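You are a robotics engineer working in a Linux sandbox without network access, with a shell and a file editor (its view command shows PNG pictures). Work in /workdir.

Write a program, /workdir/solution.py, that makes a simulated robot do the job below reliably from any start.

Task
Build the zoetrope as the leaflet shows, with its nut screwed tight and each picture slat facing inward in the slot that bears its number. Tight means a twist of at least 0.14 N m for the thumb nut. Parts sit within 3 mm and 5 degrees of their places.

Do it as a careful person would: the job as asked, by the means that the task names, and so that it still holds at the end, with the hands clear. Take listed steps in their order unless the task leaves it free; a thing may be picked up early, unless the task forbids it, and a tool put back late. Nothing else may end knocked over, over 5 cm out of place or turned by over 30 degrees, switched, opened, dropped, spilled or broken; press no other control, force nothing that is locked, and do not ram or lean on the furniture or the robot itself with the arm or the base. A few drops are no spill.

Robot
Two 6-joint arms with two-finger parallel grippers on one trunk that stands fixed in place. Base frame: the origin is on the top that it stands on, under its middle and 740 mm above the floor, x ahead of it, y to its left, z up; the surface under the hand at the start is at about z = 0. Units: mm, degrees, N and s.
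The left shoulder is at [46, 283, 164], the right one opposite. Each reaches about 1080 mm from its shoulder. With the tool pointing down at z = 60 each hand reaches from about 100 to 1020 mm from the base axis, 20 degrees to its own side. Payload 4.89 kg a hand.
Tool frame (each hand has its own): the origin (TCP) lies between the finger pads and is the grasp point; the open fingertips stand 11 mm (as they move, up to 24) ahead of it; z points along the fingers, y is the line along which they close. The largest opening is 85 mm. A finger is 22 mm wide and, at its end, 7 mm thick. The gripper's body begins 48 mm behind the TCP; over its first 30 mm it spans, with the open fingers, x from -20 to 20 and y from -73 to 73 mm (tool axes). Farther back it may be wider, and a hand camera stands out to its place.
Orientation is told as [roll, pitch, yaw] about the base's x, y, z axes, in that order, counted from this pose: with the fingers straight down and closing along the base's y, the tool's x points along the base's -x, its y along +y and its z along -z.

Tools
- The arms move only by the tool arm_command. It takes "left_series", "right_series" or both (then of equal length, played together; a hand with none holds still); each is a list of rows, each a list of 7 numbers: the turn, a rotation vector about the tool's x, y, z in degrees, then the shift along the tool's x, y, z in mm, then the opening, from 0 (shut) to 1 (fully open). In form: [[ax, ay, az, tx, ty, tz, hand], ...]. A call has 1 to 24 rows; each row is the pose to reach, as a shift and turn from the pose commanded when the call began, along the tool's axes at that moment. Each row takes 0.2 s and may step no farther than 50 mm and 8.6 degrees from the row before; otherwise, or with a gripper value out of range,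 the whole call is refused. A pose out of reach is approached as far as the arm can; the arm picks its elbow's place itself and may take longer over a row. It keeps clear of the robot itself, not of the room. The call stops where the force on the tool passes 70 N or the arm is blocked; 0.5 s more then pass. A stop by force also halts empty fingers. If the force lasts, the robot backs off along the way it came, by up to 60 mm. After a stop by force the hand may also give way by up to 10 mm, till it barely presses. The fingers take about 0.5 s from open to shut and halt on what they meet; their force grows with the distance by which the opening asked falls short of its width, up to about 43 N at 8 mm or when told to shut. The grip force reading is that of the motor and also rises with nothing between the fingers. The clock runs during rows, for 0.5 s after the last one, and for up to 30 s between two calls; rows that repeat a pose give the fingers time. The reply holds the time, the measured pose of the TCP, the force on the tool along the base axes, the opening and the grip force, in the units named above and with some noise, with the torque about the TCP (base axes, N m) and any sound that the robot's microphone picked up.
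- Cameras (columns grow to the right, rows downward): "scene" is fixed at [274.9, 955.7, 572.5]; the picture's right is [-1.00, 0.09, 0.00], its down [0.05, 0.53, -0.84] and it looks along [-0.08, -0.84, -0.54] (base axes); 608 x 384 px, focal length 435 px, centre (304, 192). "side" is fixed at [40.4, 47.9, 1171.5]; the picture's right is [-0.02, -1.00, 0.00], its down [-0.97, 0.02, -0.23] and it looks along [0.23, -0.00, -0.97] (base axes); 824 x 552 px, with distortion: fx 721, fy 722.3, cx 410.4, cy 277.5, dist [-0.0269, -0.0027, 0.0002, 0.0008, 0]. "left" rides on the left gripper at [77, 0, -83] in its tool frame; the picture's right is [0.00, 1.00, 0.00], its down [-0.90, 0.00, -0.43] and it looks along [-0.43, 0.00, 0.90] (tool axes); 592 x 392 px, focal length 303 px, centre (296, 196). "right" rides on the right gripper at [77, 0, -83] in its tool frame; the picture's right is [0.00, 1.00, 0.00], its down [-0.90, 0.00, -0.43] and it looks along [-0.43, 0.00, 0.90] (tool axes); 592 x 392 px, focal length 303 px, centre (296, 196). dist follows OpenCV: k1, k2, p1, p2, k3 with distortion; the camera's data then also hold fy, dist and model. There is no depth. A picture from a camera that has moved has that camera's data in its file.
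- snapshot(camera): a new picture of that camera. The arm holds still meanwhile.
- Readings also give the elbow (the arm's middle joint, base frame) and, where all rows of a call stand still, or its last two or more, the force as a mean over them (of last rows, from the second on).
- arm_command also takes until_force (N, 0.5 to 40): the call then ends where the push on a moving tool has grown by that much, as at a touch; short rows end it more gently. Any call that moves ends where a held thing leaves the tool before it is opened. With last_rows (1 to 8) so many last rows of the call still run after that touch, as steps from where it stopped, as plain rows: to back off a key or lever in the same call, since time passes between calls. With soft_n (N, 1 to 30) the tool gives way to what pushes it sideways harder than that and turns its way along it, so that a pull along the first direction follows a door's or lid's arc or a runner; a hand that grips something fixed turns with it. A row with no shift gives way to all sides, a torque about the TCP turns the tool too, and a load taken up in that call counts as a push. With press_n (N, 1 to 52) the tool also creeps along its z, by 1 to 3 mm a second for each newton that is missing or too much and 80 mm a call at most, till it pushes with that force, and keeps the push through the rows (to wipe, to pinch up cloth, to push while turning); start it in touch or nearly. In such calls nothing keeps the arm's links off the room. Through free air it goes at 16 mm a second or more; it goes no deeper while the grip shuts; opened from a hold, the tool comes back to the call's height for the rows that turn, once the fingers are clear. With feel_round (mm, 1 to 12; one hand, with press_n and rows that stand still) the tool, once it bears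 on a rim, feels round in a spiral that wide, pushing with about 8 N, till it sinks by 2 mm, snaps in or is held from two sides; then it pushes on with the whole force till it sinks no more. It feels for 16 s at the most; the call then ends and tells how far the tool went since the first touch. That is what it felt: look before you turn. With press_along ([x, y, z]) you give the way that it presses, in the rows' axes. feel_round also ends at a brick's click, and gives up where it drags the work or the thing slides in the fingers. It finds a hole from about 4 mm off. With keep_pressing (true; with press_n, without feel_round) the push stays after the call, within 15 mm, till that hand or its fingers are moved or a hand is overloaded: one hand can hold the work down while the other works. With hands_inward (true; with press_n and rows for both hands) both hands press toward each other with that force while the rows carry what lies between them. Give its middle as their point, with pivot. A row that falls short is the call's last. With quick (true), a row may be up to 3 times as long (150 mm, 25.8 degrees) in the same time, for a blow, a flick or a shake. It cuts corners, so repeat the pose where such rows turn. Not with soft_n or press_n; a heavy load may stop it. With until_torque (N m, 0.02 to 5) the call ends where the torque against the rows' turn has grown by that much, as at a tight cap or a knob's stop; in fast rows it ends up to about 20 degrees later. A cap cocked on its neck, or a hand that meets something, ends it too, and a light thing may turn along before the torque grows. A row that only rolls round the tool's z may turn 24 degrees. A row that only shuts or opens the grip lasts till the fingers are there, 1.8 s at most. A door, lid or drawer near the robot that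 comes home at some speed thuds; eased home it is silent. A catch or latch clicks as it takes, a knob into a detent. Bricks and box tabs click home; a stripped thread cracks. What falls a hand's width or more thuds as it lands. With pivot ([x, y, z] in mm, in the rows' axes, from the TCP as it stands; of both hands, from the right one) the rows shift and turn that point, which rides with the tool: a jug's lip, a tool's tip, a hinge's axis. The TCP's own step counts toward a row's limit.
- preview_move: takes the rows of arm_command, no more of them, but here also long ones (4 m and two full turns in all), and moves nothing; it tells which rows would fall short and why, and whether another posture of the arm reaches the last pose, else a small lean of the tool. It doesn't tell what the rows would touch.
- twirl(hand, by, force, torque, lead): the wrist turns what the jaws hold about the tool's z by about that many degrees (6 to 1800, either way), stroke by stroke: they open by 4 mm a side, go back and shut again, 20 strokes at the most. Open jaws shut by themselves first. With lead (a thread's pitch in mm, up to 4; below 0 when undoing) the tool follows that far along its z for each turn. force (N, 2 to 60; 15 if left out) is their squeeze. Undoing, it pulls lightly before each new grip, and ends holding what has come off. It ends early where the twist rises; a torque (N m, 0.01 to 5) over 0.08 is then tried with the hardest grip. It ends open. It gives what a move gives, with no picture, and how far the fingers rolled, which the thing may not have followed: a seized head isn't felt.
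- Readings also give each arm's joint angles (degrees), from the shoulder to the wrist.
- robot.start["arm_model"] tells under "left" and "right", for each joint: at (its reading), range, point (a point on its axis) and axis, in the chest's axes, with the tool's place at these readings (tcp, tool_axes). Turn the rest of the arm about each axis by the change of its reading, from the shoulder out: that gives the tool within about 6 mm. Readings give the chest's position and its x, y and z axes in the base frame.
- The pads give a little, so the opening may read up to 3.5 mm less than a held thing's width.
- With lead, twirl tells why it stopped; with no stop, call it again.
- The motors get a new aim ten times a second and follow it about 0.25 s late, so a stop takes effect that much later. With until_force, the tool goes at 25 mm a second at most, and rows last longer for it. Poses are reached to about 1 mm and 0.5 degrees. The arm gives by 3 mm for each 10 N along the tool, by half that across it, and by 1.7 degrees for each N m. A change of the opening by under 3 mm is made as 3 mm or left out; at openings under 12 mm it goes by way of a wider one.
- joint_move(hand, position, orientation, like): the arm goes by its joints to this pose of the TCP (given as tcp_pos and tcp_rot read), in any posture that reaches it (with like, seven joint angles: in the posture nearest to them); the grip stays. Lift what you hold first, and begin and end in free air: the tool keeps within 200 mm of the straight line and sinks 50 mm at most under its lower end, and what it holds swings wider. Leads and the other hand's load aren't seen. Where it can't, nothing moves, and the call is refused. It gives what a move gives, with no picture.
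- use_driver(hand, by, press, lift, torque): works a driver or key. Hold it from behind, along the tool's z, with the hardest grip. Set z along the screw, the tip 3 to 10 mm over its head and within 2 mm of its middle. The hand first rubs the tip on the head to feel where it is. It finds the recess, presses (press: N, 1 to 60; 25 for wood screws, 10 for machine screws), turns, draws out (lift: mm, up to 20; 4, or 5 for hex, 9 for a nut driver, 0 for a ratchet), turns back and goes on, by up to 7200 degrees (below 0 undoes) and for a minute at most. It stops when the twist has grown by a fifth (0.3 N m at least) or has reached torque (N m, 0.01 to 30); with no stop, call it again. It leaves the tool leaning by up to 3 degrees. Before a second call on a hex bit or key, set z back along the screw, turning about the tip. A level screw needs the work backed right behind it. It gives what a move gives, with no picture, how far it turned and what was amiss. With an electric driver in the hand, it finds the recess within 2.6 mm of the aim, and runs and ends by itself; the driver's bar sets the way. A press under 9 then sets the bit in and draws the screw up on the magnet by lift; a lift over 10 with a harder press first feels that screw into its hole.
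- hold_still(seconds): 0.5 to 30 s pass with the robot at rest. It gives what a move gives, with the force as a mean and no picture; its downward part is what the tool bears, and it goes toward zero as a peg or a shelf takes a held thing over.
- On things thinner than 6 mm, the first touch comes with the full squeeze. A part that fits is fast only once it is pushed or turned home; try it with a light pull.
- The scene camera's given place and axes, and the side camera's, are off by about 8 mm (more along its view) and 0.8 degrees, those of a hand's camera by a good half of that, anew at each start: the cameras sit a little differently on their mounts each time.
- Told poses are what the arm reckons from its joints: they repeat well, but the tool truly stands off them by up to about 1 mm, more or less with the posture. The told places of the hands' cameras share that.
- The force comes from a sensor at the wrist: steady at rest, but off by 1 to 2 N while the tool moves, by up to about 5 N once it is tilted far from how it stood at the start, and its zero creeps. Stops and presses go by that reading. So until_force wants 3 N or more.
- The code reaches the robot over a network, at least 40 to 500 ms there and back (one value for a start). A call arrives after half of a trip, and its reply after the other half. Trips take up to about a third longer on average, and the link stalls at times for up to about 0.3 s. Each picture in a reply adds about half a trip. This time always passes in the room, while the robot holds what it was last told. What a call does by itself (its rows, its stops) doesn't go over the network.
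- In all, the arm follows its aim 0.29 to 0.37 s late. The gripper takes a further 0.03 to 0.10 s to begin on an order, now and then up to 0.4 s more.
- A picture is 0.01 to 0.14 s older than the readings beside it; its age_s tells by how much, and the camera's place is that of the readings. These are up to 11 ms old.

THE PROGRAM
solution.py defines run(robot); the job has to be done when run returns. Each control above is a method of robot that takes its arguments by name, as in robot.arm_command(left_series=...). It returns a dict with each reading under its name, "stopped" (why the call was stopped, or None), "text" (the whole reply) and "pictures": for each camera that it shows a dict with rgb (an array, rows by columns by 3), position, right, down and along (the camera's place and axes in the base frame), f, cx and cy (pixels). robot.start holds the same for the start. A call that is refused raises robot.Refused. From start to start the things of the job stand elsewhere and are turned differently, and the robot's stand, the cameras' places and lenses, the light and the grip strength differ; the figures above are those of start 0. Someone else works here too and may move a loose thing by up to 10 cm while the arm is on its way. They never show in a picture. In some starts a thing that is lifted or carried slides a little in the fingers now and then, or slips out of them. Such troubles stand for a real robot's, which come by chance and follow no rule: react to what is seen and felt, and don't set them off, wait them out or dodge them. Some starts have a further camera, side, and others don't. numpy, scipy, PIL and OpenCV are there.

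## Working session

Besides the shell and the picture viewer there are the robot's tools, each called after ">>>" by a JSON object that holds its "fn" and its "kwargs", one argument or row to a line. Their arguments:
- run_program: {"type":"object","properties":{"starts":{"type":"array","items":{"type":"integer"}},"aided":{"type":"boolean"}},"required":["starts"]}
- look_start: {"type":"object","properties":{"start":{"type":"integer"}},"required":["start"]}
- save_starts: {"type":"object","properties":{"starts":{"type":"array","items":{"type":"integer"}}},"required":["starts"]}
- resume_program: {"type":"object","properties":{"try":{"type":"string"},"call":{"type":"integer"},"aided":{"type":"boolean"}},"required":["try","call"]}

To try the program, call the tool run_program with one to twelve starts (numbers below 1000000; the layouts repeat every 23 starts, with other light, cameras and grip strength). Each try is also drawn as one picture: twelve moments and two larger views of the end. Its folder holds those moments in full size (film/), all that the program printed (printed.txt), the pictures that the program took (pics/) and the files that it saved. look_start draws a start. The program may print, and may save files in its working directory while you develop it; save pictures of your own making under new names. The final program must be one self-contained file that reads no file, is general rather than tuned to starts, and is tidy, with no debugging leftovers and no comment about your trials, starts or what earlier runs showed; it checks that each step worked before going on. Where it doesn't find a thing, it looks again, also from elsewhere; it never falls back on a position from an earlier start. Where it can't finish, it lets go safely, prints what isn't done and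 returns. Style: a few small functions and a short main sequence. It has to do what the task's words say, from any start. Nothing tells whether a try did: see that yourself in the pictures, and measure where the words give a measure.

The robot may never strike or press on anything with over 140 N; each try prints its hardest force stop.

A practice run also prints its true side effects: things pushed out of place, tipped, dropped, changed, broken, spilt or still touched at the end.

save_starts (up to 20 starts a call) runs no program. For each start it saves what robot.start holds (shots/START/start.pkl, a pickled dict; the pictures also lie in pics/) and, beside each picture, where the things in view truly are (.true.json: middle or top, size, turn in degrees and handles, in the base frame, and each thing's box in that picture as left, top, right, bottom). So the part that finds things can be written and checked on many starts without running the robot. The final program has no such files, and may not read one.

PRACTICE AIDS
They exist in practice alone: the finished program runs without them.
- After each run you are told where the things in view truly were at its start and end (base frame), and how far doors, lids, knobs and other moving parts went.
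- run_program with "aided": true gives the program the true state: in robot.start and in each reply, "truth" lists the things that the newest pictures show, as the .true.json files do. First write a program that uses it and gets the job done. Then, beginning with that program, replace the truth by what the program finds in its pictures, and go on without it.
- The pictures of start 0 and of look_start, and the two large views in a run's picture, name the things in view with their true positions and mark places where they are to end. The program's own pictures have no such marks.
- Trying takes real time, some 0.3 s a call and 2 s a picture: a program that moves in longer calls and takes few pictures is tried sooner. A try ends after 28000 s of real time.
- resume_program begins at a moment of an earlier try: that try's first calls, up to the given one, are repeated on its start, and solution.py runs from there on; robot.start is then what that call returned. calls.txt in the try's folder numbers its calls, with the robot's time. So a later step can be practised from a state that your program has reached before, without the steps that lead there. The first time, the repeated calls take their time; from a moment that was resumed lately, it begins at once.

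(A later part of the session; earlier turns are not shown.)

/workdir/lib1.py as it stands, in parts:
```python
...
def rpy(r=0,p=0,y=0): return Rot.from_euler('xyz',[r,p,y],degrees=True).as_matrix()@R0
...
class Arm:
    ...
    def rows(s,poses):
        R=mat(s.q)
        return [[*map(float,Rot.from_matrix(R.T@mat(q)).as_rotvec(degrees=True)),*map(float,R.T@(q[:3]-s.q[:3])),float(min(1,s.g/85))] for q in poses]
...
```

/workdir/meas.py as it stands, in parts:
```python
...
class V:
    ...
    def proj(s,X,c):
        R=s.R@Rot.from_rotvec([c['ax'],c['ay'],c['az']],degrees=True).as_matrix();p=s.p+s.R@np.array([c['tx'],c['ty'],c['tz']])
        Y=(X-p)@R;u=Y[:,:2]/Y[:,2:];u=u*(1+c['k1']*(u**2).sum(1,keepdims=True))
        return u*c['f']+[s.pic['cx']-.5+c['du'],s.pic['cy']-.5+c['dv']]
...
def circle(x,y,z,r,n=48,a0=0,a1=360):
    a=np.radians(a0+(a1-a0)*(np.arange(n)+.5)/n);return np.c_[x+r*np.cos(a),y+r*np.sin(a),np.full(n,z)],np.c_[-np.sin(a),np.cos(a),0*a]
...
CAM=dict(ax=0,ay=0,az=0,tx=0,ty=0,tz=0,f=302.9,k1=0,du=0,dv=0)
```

View /workdir/v/a.png

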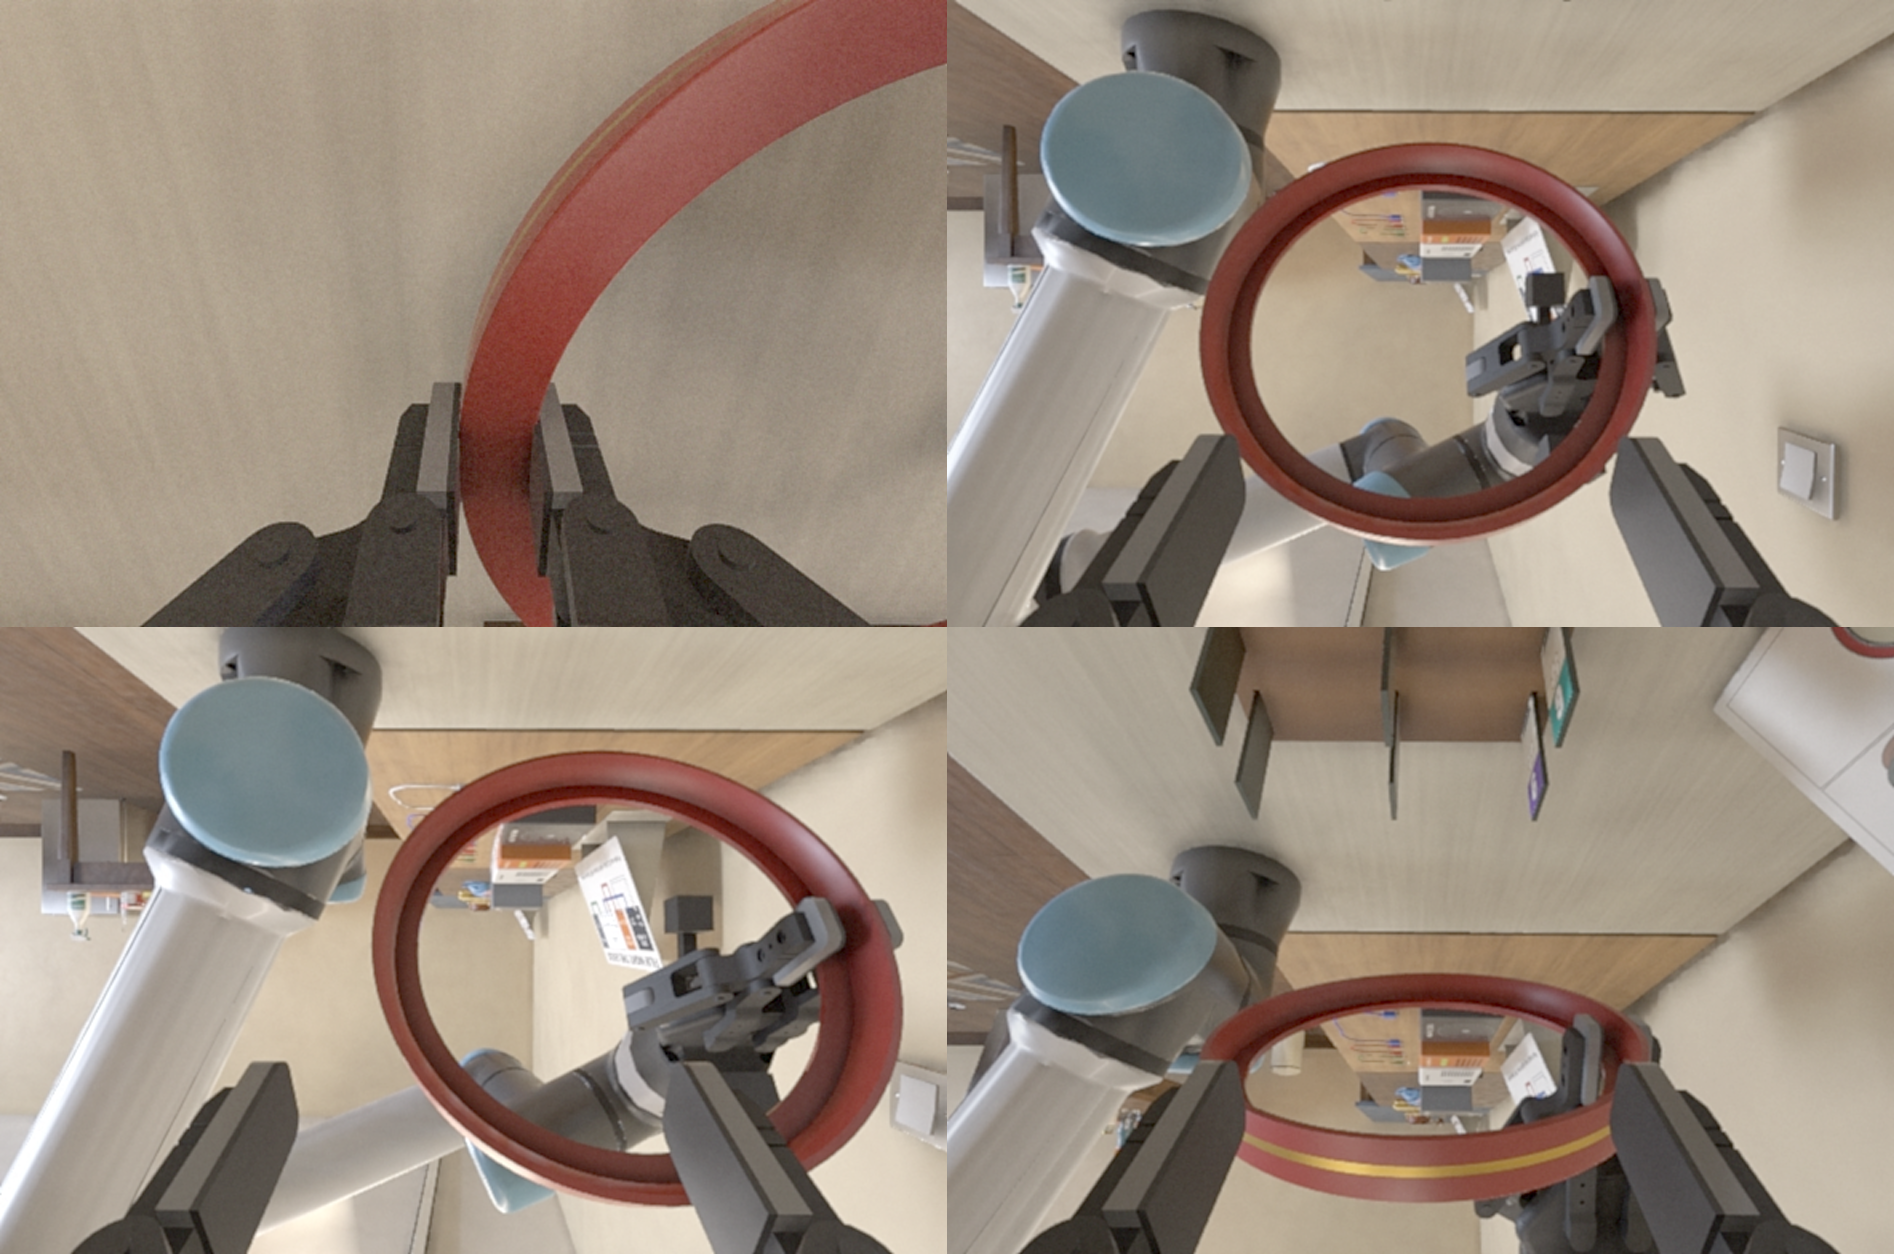

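```bash
cd /workdir; export OMP_NUM_THREADS=1 OPENBLAS_NUM_THREADS=1; cat > /tmp/g.py <<'E'
import sys;sys.path.insert(0,'/workdir')
from meas import *
C=dict(CAM,ax=.03,ay=-.49,az=-.07,tx=-.39,ty=-6.07,tz=7.1)
def rect(f,o,a,b,wa,wb,res,grid,C=C,gam=.6):
    v=V(f) if isinstance(f,str) else f
    A,B=np.meshgrid(np.arange(0,wa,res),np.arange(0,wb,res));X=np.array(o)+A.reshape(-1,1)*np.array(a)+B.reshape(-1,1)*np.array(b)
    u=v.proj(X,C).reshape(*A.shape,2).astype(np.float32);im=cv2.remap((255*(v.img[...,::-1]/255)**gam).astype(np.uint8),u[...,0],u[...,1],cv2.INTER_CUBIC)
    for k in np.arange(0,wa,grid): im[::4,int(round(k/res))]=(0,255,255)
    for k in np.arange(0,wb,grid): im[int(round(k/res)),::4]=(0,255,255)
    return im
r='/workdir/runs/'
class S(V):
    def __init__(s,i,c):
        p=pickle.load(open(f'/workdir/shots/{i}/start.pkl','rb'))['pictures'][c];s.pic=p;s.R=np.array([p['right'],p['down'],p['along']]).T;s.p=p['position'];s.img=p['rgb'].astype(np.float32)
ims=[rect(r+'002_start0/rackL0.pkl',(390,330,20),(0,-1,0),(-1,0,0),160,260,.4,10),
rect(r+'002_start0/rackL1.pkl',(167.8,240,110),(0,-1,0),(0,0,-1),50,104,.16,10),
rect(r+'007_start0/n0.pkl',(158+25,-19+25,16),(0,-1,0),(-1,0,0),50,50,.125,5)]
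s=S(7,'scene');ims.append(rect(s,(-100,0,400),(1,0,0),(0,0,-1),250,420,.65,50,dict(CAM,f=s.pic['f'])))
s=S(10,'scene');ims.append(rect(s,(440,-35,600),(1,0,0),(0,0,-1),240,300,.55,40,dict(CAM,f=s.pic['f'])))
h=max(i.shape[0] for i in ims)
cv2.imwrite('/workdir/v/a.png',np.hstack([cv2.copyMakeBorder(i,0,h-i.shape[0],0,4,0) for i in ims]))
def crop(f,x0,y0,w,h,s): return cv2.resize((255*(cv2.imread(f)[y0:y0+h,x0:x0+w]/255.)**.6).astype(np.uint8),None,fx=s,fy=s,interpolation=cv2.INTER_CUBIC)
cv2.imwrite('/workdir/v/b.png',np.hstack([crop(r+'007_start0/n3.png',220,200,160,160,3),crop(r+'007_start0/n1.png',220,200,160,160,3),crop(r+'007_start0/n6.png',220,110,160,160,3),crop('/workdir/shots/2/pics/000_side.png',20,60,240,240,2)]))
E
python3 /tmp/g.py
```

```text
(no output)
```

View /workdir/v/a.png

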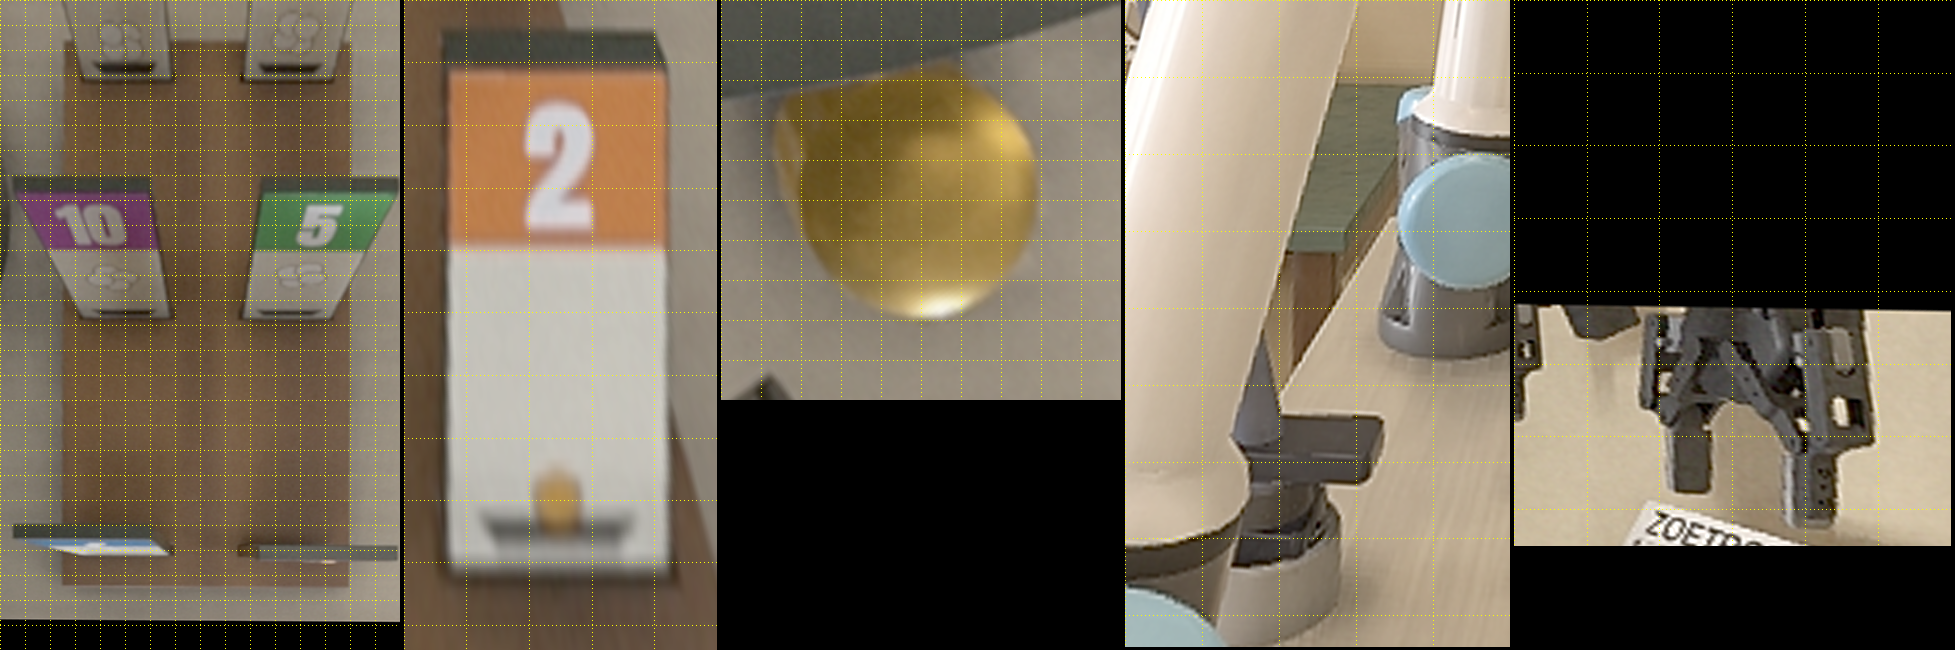

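View /workdir/v/b.png

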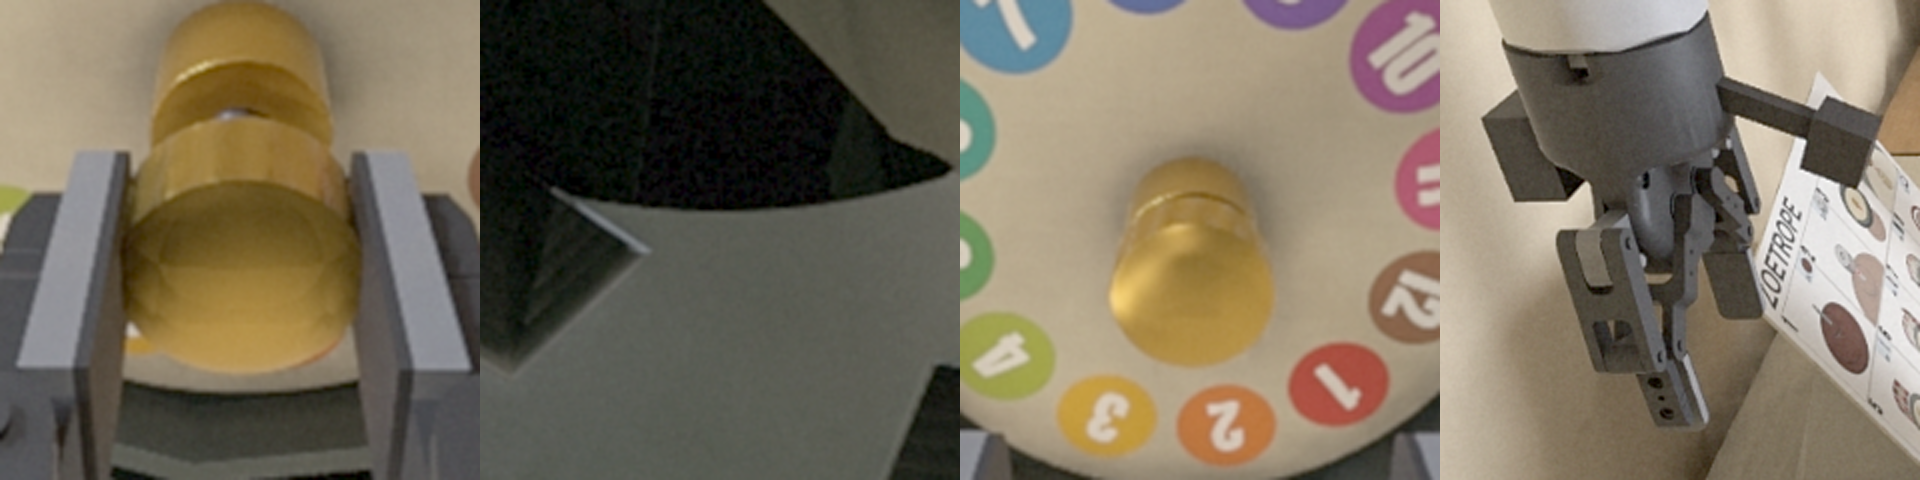

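```bash
cd /workdir; export OMP_NUM_THREADS=1 OPENBLAS_NUM_THREADS=1; cat > /tmp/g.py <<'E'
import sys,glob;sys.path.insert(0,'/workdir')
from meas import *
from lib1 import rpy
A=[];b=[];rows=[]
for f in sorted(glob.glob('/workdir/runs/00[4578]*/*.pkl')):
    v=V(f);o=v.o
    if 'left_tcp_rot' not in o or v.pic['f']>310: continue
    R=rpy(*o['left_tcp_rot']);d=v.p-o['left_tcp_pos']
    if np.linalg.norm(R.T@d-[77,0,-83.5])>3: continue
    A.append(np.c_[R,np.eye(3)]);b.append(d);rows.append((f[-22:],o['left_tcp_pos'],o['left_tcp_rot']))
A=np.vstack(A);b=np.concatenate(b);x=np.linalg.lstsq(A,b,rcond=None)[0];print(x.round(2));r=(b-A@x).reshape(-1,3);print(r.std(0),len(r))
for a,e in list(zip(rows,r))[::5]: print(a,e.round(2))
C=dict(CAM,ax=.03,ay=-.49,az=-.07,tx=-.39,ty=-6.07,tz=7.1)
for f in ['drum0','drum6']:
    v=V(f'/workdir/runs/004_start0/{f}.pkl');out=[]
    def col(X): u=v.proj(X,C);return np.median(np.stack([map_coordinates(v.img[...,c],[u[:,1],u[:,0]],order=1) for c in range(3)],1),0)
    for a in np.radians(-6.2-30*np.arange(12)):
        c=col(circle(313.5+57.25*np.cos(a),429+57.25*np.sin(a),6,10,24)[0]);w=col(circle(313.5+38*np.cos(a),429+38*np.sin(a),6,2,8)[0]);out.append((c/w).round(2).tolist())
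    print(out,w)
v=V('/workdir/runs/002_start0/rackL1.pkl')
for (x,y) in [(168,216),(170,280),(263,216),(263,280)]:
    c=col(np.array([[x,y+s,z] for s in(-13,13) for z in (78,85,92)],float));w=col(np.array([[x,y+s,z] for s in(-13,13) for z in (55,60,65)],float));print(x,y,(c/w).round(2),w)
E
python3 /tmp/g.py; grep -h -A3 "^left$" /dev/null; python3 - <<'E'
import cv2,numpy as np
ims=[cv2.resize(cv2.imread(f'/workdir/shots/{i}/pics/000_{c}.png'),None,fx=.5,fy=.5,interpolation=cv2.INTER_NEAREST) for i in range(12) for c in('left','right')]
cv2.imwrite('/workdir/v/a.png',np.vstack([np.hstack(ims[i:i+6]) for i in range(0,24,6)]))
E
```

```text
[ 7.684e+01  2.000e-02 -8.314e+01  3.200e-01 -5.700e-01  4.500e-01]
[0.17228426 0.14472992 0.17763714] 66
('004_start0/collar0.pkl', [165.0, 100.4, 81.1], [0.3, 0.0, -179.9]) [0.03 0.02 0.21]
('s/004_start0/drum1.pkl', [312.4, 429.1, 70.1], [0.1, 35.2, -69.9]) [0.31 0.05 0.21]
('s/004_start0/drum6.pkl', [340.5, 367.3, 129.9], [-0.4, 0.2, -158.4]) [0.08 0.04 0.14]
('/004_start0/fing30.pkl', [145.1, 111.3, 50.5], [0.2, 0.0, -179.8]) [-0.17  0.13  0.01]
('s/004_start0/foot2.pkl', [293.5, 30.1, 160.9], [0.1, 0.2, 119.9]) [-0.09 -0.23  0.04]
('runs/005_start0/c1.pkl', [294.4, 31.1, 129.0], [0.1, -0.1, -179.9]) [-0.31 -0.19  0.24]
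('runs/005_start0/d2.pkl', [296.0, 24.9, 138.0], [0.2, 35.0, -70.0]) [-0.15  0.12  0.27]
('runs/007_start0/n1.pkl', [157.5, -18.0, 24.7], [-0.2, 0.2, -145.1]) [-0.09 -0.08 -0.16]
('uns/007_start0/n51.pkl', [293.8, 30.5, 116.5], [1.0, -0.4, -44.3]) [-0.11  0.12  0.26]
('runs/008_start0/s1.pkl', [264.9, 279.4, 92.4], [-0.2, -0.2, 89.8]) [-0.04  0.1   0.08]
('runs/008_start0/t2.pkl', [301.9, 118.3, 178.4], [0.2, 0.3, -6.6]) [ 0.41  0.05 -0.09]
('runs/008_start0/t7.pkl', [305.9, 115.2, 178.3], [0.2, 0.2, -7.5]) [ 0.11  0.04 -0.16]
('runs/008_start0/u3.pkl', [304.2, 118.3, 170.1], [0.1, 0.2, -7.1]) [-0.24 -0.07 -0.16]
('runs/008_start0/u8.pkl', [303.6, 115.6, 155.9], [0.2, -0.3, -7.0]) [0.01 0.02 0.01]
[[0.8999999761581421, 0.30000001192092896, 0.2800000011920929], [1.0399999618530273, 0.5600000023841858, 0.27000001072883606], [1.0800000429153442, 0.8399999737739563, 0.27000001072883606], [0.7599999904632568, 0.8899999856948853, 0.36000001430511475], [0.3799999952316284, 0.7400000095367432, 0.44999998807907104], [0.27000001072883606, 0.7300000190734863, 0.7900000214576721], [0.2800000011920929, 0.6800000071525574, 1.149999976158142], [0.3499999940395355, 0.5, 1.1399999856948853], [0.5600000023841858, 0.41999998688697815, 1.090000033378601], [0.7799999713897705, 0.3799999952316284, 0.8999999761581421], [1.0, 0.4000000059604645, 0.7300000190734863], [0.6700000166893005, 0.46000000834465027, 0.3700000047683716]] [103.17423  87.45886  62.98078]
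[[0.8899999856948853, 0.3100000023841858, 0.3100000023841858], [1.0700000524520874, 0.5799999833106995, 0.33000001311302185], [1.1299999952316284, 0.8899999856948853, 0.4099999964237213], [0.7799999713897705, 0.9200000166893005, 0.38999998569488525], [0.36000001430511475, 0.75, 0.4300000071525574], [0.23999999463558197, 0.699999988079071, 0.7599999904632568], [0.23999999463558197, 0.6299999952316284, 1.0800000429153442], [0.3400000035762787, 0.46000000834465027, 1.0700000524520874], [0.550000011920929, 0.41999998688697815, 1.0499999523162842], [0.800000011920929, 0.38999998569488525, 0.9399999976158142], [0.9900000095367432, 0.4000000059604645, 0.7400000095367432], [0.6600000262260437, 0.46000000834465027, 0.38999998569488525]] [106.69948   90.330185  65.22911 ]
168 216 [0.94 0.49 0.23] [165.63126 162.38733 151.98203]
170 280 [0.21 0.52 0.85] [160.96747 158.08792 147.41669]
263 216 [0.34 0.77 0.41] [93.218346 85.81263  75.2876  ]
263 280 [0.69 0.27 0.8 ] [78.77634  70.78482  59.093277]
```

View /workdir/v/a.png

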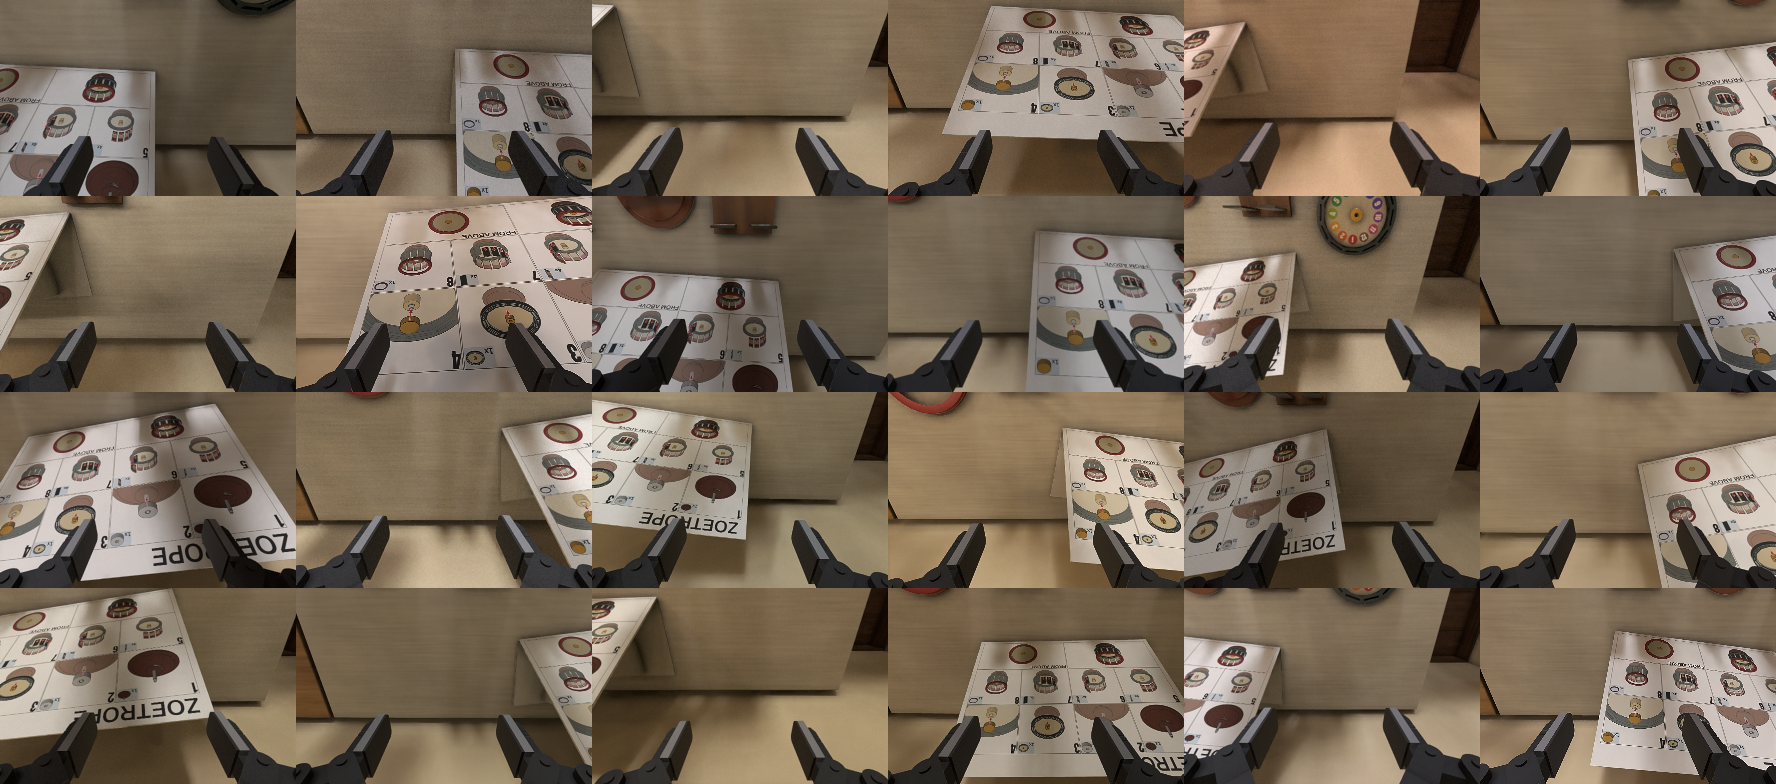

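```bash
cd /workdir; ls; cat lib1.py; cat meas.py; cat exp_common.py; cat mont.py
```

```text
exp_common.py
lib0.py
lib1.py
meas.py
mont.py
pics
runs
shots
solution.py
start0
v
import numpy as np, cv2, pickle
from scipy.spatial.transform import Rotation as Rot
R0=np.diag([-1.,1,-1])
def rpy(r=0,p=0,y=0): return Rot.from_euler('xyz',[r,p,y],degrees=True).as_matrix()@R0
def mat(q): return rpy(q[5],q[4],q[3])
class Arm:
    """pose q = x,y,z,yaw(unwrapped),pitch,roll"""
    def __init__(s,robot,name):
        s.r=robot;s.n=name;s.q=np.zeros(6);s.sync(robot.start);s.g=robot.start[name+'_finger_gap']
        if robot.start[name+'_grasp_force']>5: s.g=0
    def meas(s,o=None):
        o=o or s.o
        r,p,y=o[s.n+'_tcp_rot'];J=o[s.n+'_joint angles']
        est=(J[6]-J[0]) if s.n=='left' else (J[0]-J[6])
        return np.array([*o[s.n+'_tcp_pos'],y+360*round((est-y)/360),p,r])
    def sync(s,o):
        s.o=o;s.q=s.meas()
    def rows(s,poses):
        R=mat(s.q)
        return [[*map(float,Rot.from_matrix(R.T@mat(q)).as_rotvec(degrees=True)),*map(float,R.T@(q[:3]-s.q[:3])),float(min(1,s.g/85))] for q in poses]
    def tgt(s,x=None,y=None,z=None,yaw=None,pitch=None,roll=None):
        return np.array([a if a is not None else b for a,b in zip((x,y,z,yaw,pitch,roll),s.q)],float)
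    def go(s,x=None,y=None,z=None,yaw=None,pitch=None,roll=None,g=None,step=45,hold=0,v=True,**kw):
        q=s.tgt(x,y,z,yaw,pitch,roll)
        if g is not None: s.g=g
        d=q-s.q;n=int(max(1,np.ceil(np.linalg.norm(d[:3])/step),np.ceil(np.linalg.norm(d[3:])/8)))
        poses=[s.q+d*k/n for k in range(1,n+1)];poses+=[poses[-1]]*hold
        while poses:
            part,poses=poses[:24],poses[24:]
            o=s.r.arm_command(**{s.n+'_series':s.rows(part)},**kw);s.o=o;s.q=part[-1].copy()
            if v or o['stopped']: s.show(o)
            if o['stopped'] or 'press_n' in kw or np.linalg.norm(s.meas()[:3]-s.q[:3])>6: s.sync(o);break
        return o
    def preview(s,*qs):
        o=s.r.preview_move(**{s.n+'_series':s.rows([np.array(list(q)+[0]*(6-len(q)),float) for q in qs])});print('PREVIEW',s.n,qs,o['text'][:500]);return o
    def show(s,o):
        n=s.n;f=lambda a,k=1:' '.join(f'{x:.{k}f}' for x in a)
        std=('left','right','chest','t:')
        extra=[l for l in o['text'].split('\n') if not l.startswith(std)]
        print(n[0],o['t'],'cmd',f(s.q[:5]),'| got',f(s.meas(o)),'| F',f(o[n+'_ft_force']),'| T',f(o[n+'_wrist_torque'],2),'| gap',o[n+'_finger_gap'],o[n+'_grasp_force'],'| J1',o[n+'_joint angles'][0],extra or '')
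    def snap(s,tag,cam=None):
        o=s.r.snapshot(camera=cam or s.n);pic=o['pictures'][cam or s.n]
        cv2.imwrite(tag+'.png',pic['rgb'][...,::-1]);pickle.dump((pic,{**{k:v for k,v in s.o.items() if k!='pictures'},'truth':o.get('truth')}),open(tag+'.pkl','wb'))
        return o
def truth(o,*names):
    for t in o.get('truth',[]):
        if not names or any(n in t['name'] for n in names): print('   truth',t['name'],t['centre'],'yaw',t['yaw'],'tilt',t['tilt'],t['foot_top_z'])
import numpy as np, cv2, pickle
from scipy.spatial.transform import Rotation as Rot
from scipy.optimize import least_squares
from scipy.ndimage import map_coordinates, gaussian_filter
class V:
    def __init__(s,f):
        s.pic,s.o=pickle.load(open(f,'rb'));p=s.pic
        s.R=np.array([p['right'],p['down'],p['along']]).T;u,_,vt=np.linalg.svd(s.R);s.R=u@vt;s.p=np.array(p['position']);s.img=p['rgb'].astype(np.float32)
        s.sm=cv2.GaussianBlur(s.img,(0,0),0.7)
    def proj(s,X,c):
        R=s.R@Rot.from_rotvec([c['ax'],c['ay'],c['az']],degrees=True).as_matrix();p=s.p+s.R@np.array([c['tx'],c['ty'],c['tz']])
        Y=(X-p)@R;u=Y[:,:2]/Y[:,2:];u=u*(1+c['k1']*(u**2).sum(1,keepdims=True))
        return u*c['f']+[s.pic['cx']-.5+c['du'],s.pic['cy']-.5+c['dv']]
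    def centre(s,c): return s.p+s.R@np.array([c['tx'],c['ty'],c['tz']])
def circle(x,y,z,r,n=48,a0=0,a1=360):
    a=np.radians(a0+(a1-a0)*(np.arange(n)+.5)/n);return np.c_[x+r*np.cos(a),y+r*np.sin(a),np.full(n,z)],np.c_[-np.sin(a),np.cos(a),0*a]
def seg(a,b,n=6):
    a,b=np.array(a,float),np.array(b,float);t=((np.arange(n)+.5)/n*.8+.1)[:,None];return a+t*(b-a),np.tile((b-a)/np.linalg.norm(b-a),(n,1))
def fingermask(u,gap=85):
    x=np.abs(u[:,0]-296);return (u[:,1]>262)&(x>gap*1.25-8)|(u[:,0]<6)|(u[:,0]>585)|(u[:,1]<6)|(u[:,1]>385)
def fit(views,model,P,free,ranges=(8,5,3,2,2),prior={},mask=fingermask,thr=2):
    for rg in ranges:
        obs=[]
        for k,v in enumerate(views):
            parts=model(P,v,k);X=np.vstack([p[0] for p in parts]);T=np.vstack([p[1] for p in parts]);pol=np.concatenate([np.full(len(p[0]),p[2] if len(p)>2 else 0) for p in parts])
            u=v.proj(X,P);t=v.proj(X+T*.1,P)-u;t/=np.linalg.norm(t,axis=1,keepdims=True);n=np.c_[-t[:,1],t[:,0]]
            s=np.arange(-rg-1,rg+1.01,.25);prof=0
            for w in(-1,0,1):
                pts=u[:,None]+s[None,:,None]*n[:,None]+w*t[:,None]
                prof=prof+np.stack([map_coordinates(v.sm[...,c],[pts[...,1],pts[...,0]],order=1) for c in range(3)],-1)/3
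            d=(prof[:,8:]-prof[:,:-8])/2;g=np.linalg.norm(d,axis=2);pm=prof.min(2);g=np.where(pol[:,None]==0,g,pol[:,None]*(pm[:,8:]-pm[:,:-8])/2);s=s[4:-4]
            i=g.argmax(1);ok=(i>0)&(i<len(s)-1)&(g.max(1)>thr)&~mask(u);i=np.clip(i,1,len(s)-2);r=np.arange(len(i))
            a,b,c=g[r,i-1],g[r,i],g[r,i+1];off=s[i]+.25*.5*(a-c)/np.minimum(a-2*b+c,-1e-6)
            obs.append((ok,u+np.clip(off,-20,20)[:,None]*n,n))
        def res(x,split=False):
            Q={**P,**dict(zip(free,x))};out=[]
            for k,(v,(ok,q,n)) in enumerate(zip(views,obs)):
                X=np.vstack([p[0] for p in model(Q,v,k)]);out.append(((v.proj(X,Q)-q)*n).sum(1)[ok])
            if split: return out
            return np.concatenate(out+[[(Q[a]-m)/sd*.3 for a,(m,sd) in prior.items()]])
        r=least_squares(res,[P[a] for a in free],loss='cauchy' if rg<4 else 'soft_l1',f_scale=.4,x_scale='jac',max_nfev=25);P={**P,**dict(zip(free,r.x))}
    print('med',[(len(a),round(float(np.median(np.abs(a))),2)) for a in res(r.x,True)]);print(' '.join(f'{a}={P[a]:.2f}' for a in free));return P
def draw(v,parts,P,scale=2,box=None,gam=.6):
    im=cv2.resize((255*(v.img[...,::-1]/255)**gam).astype(np.uint8),None,fx=scale,fy=scale,interpolation=cv2.INTER_CUBIC)
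    for p in parts:
        for a in v.proj(p[0],P): cv2.circle(im,tuple(int(x) for x in np.round(((a+.5)*scale-.5)*16)),12,(0,0,255),-1,cv2.LINE_AA,4)
    if box: im=im[box[1]*scale:box[3]*scale,box[0]*scale:box[2]*scale]
    return im
CAM=dict(ax=0,ay=0,az=0,tx=0,ty=0,tz=0,f=302.9,k1=0,du=0,dv=0)
C=dict(CAM,ax=.03,ay=-.49,az=-.07,tx=-.39,ty=-6.07,tz=7.1)
def drumm(P,v,k):
    out=[]
    for a in np.radians(P['yaw']-30*np.arange(12)):
        e=np.array([np.cos(a),np.sin(a),0]);t=np.array([-e[1],e[0],0]);c=np.array([P['x'],P['y'],P['z']+19.6])+86.3*e
        out.append((*circle(P['x']+57.25*e[0],P['y']+57.25*e[1],P['z']+6,12.1,16),1))
        cs=[c+2.2*e-18.3*t,c+2.2*e+18.3*t,c-2.2*e+18.3*t,c-2.2*e-18.3*t]
        for i in range(4): out.append((*seg(cs[i],cs[(i+1)%4],6 if i%2==0 else 1),1))
    return out
def seedrum(L,tag,P):
    o=L.snap(tag);truth(o,'drum')
    return fit([V(tag+'.pkl')],drumm,P,['x','y','z','yaw'],(9,5,3,2),mask=lambda u:(u[:,0]<6)|(u[:,0]>585)|(u[:,1]<6)|(u[:,1]>385)|((u[:,1]>240)&(abs(u[:,0]-298)<60)))
def near(o,p):
    for t in o['truth']:
        if 'slat' in t['name'] and np.linalg.norm(np.array(t['centre'][:2])-p[:2])<25: print('   slat',t['centre'],t['yaw'],t['tilt'],t['foot_top_z'])
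import cv2,numpy as np,sys
out,cols,scale=sys.argv[1],int(sys.argv[2]),float(sys.argv[3])
ims=[]
for f in sys.argv[4:]:
    im=cv2.imread(f);im=cv2.resize(im,None,fx=scale,fy=scale,interpolation=cv2.INTER_CUBIC if scale>1 else cv2.INTER_AREA)
    cv2.putText(im,f.split('/')[-1],(4,14),0,0.45,(0,255,255),1);ims.append(im)
h=max(i.shape[0] for i in ims);w=max(i.shape[1] for i in ims)
ims=[cv2.copyMakeBorder(i,0,h-i.shape[0],0,w-i.shape[1],0) for i in ims]
while len(ims)%cols: ims.append(np.zeros_like(ims[0]))
cv2.imwrite(out,np.vstack([np.hstack(ims[i:i+cols]) for i in range(0,len(ims),cols)]))
```

```bash
cd /workdir; ls runs; ls shots; ls shots/0 shots/0/pics; cat shots/0/pics/*left*.true.json | head -150; ls v | head -100
```

```text
002_start0
003_start0
004_start0
005_start0
006_start0
007_start0
008_start0
009_start0
0
1
10
11
2
3
4
5
6
7
8
9
shots/0:
pics
start.pkl

shots/0/pics:
000_left.json
000_left.png
000_left.true.json
000_right.json
000_right.png
000_right.true.json
000_scene.json
000_scene.png
000_scene.true.json
000_side.json
000_side.png
000_side.true.json
{"time_s": 0.0, "things": [{"name": "zoetrope foot", "centre": [294.0, 30.0, 50.0], "size": [150.0, 150.0, 99.0], "yaw": -105.0, "tilt": 0, "foot_top_z": [0.0, 100.0]}, {"name": "steel collar", "centre": [145.0, 112.0, 7.0], "size": [36.0, 36.0, 14.0], "yaw": -75.0, "tilt": 0, "foot_top_z": [0.0, 14.0]}, {"name": "slotted drum", "centre": [313.0, 429.0, 13.0], "size": [192.0, 192.0, 26.0], "yaw": -96.0, "tilt": 0, "foot_top_z": [0.0, 26.0], "box": [434, 0, 589, 31]}, {"name": "picture slat", "centre": [265.0, -96.0, 53.0], "size": [36.0, 4.0, 95.0], "yaw": -90.0, "tilt": 0, "foot_top_z": [5.0, 100.0]}, {"name": "picture slat", "centre": [170.0, 216.0, 53.0], "size": [36.0, 4.0, 95.0], "yaw": -90.0, "tilt":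 0, "foot_top_z": [5.0, 100.0]}, {"name": "picture slat", "centre": [360.0, 216.0, 53.0], "size": [36.0, 4.0, 95.0], "yaw": -90.0, "tilt": 0, "foot_top_z": [5.0, 100.0]}, {"name": "picture slat", "centre": [170.0, -96.0, 53.0], "size": [36.0, 4.0, 95.0], "yaw": -90.0, "tilt": 0, "foot_top_z": [5.0, 100.0]}, {"name": "picture slat", "centre": [265.0, 216.0, 53.0], "size": [36.0, 4.0, 95.0], "yaw": -90.0, "tilt": 0, "foot_top_z": [5.0, 100.0]}, {"name": "picture slat", "centre": [360.0, -96.0, 53.0], "size": [36.0, 4.0, 95.0], "yaw": -90.0, "tilt": 0, "foot_top_z": [5.0, 100.0]}, {"name": "picture slat", "centre": [170.0, 280.0, 53.0], "size": [36.0, 4.0, 95.0], "yaw": -90.0, "tilt": 0, "foot_top_z": [5.0, 100.0]}, {"name": "picture slat", "centre": [265.0, -160.0, 53.0], "size": [36.0, 4.0, 95.0], "yaw": -90.0, "tilt": 0, "foot_top_z": [5.0, 100.0]}, {"name": "picture slat", "centre": [360.0, -160.0, 53.0], "size": [36.0, 4.0, 95.0], "yaw": -90.0, "tilt": 0, "foot_top_z": [5.0, 100.0]}, {"name": "picture slat", "centre": [265.0, 280.0, 53.0], "size": [36.0, 4.0, 95.0], "yaw": -90.0, "tilt": 0, "foot_top_z": [5.0, 100.0]}, {"name": "picture slat", "centre": [170.0, -160.0, 53.0], "size": [36.0, 4.0, 95.0], "yaw": -90.0, "tilt": 0, "foot_top_z": [5.0, 100.0]}, {"name": "picture slat", "centre": [360.0, 280.0, 53.0], "size": [36.0, 4.0, 95.0], "yaw": -90.0, "tilt": 0, "foot_top_z": [5.0, 100.0]}, {"name": "red hoop", "centre": [286.0, -341.0, 10.0], "size": [194.0, 194.0, 20.0], "yaw": -62.0, "tilt": 0, "foot_top_z": [0.0, 20.0]}]}P0.pkl
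a.png
b.png
leaf.png
scene.png
side.png
```

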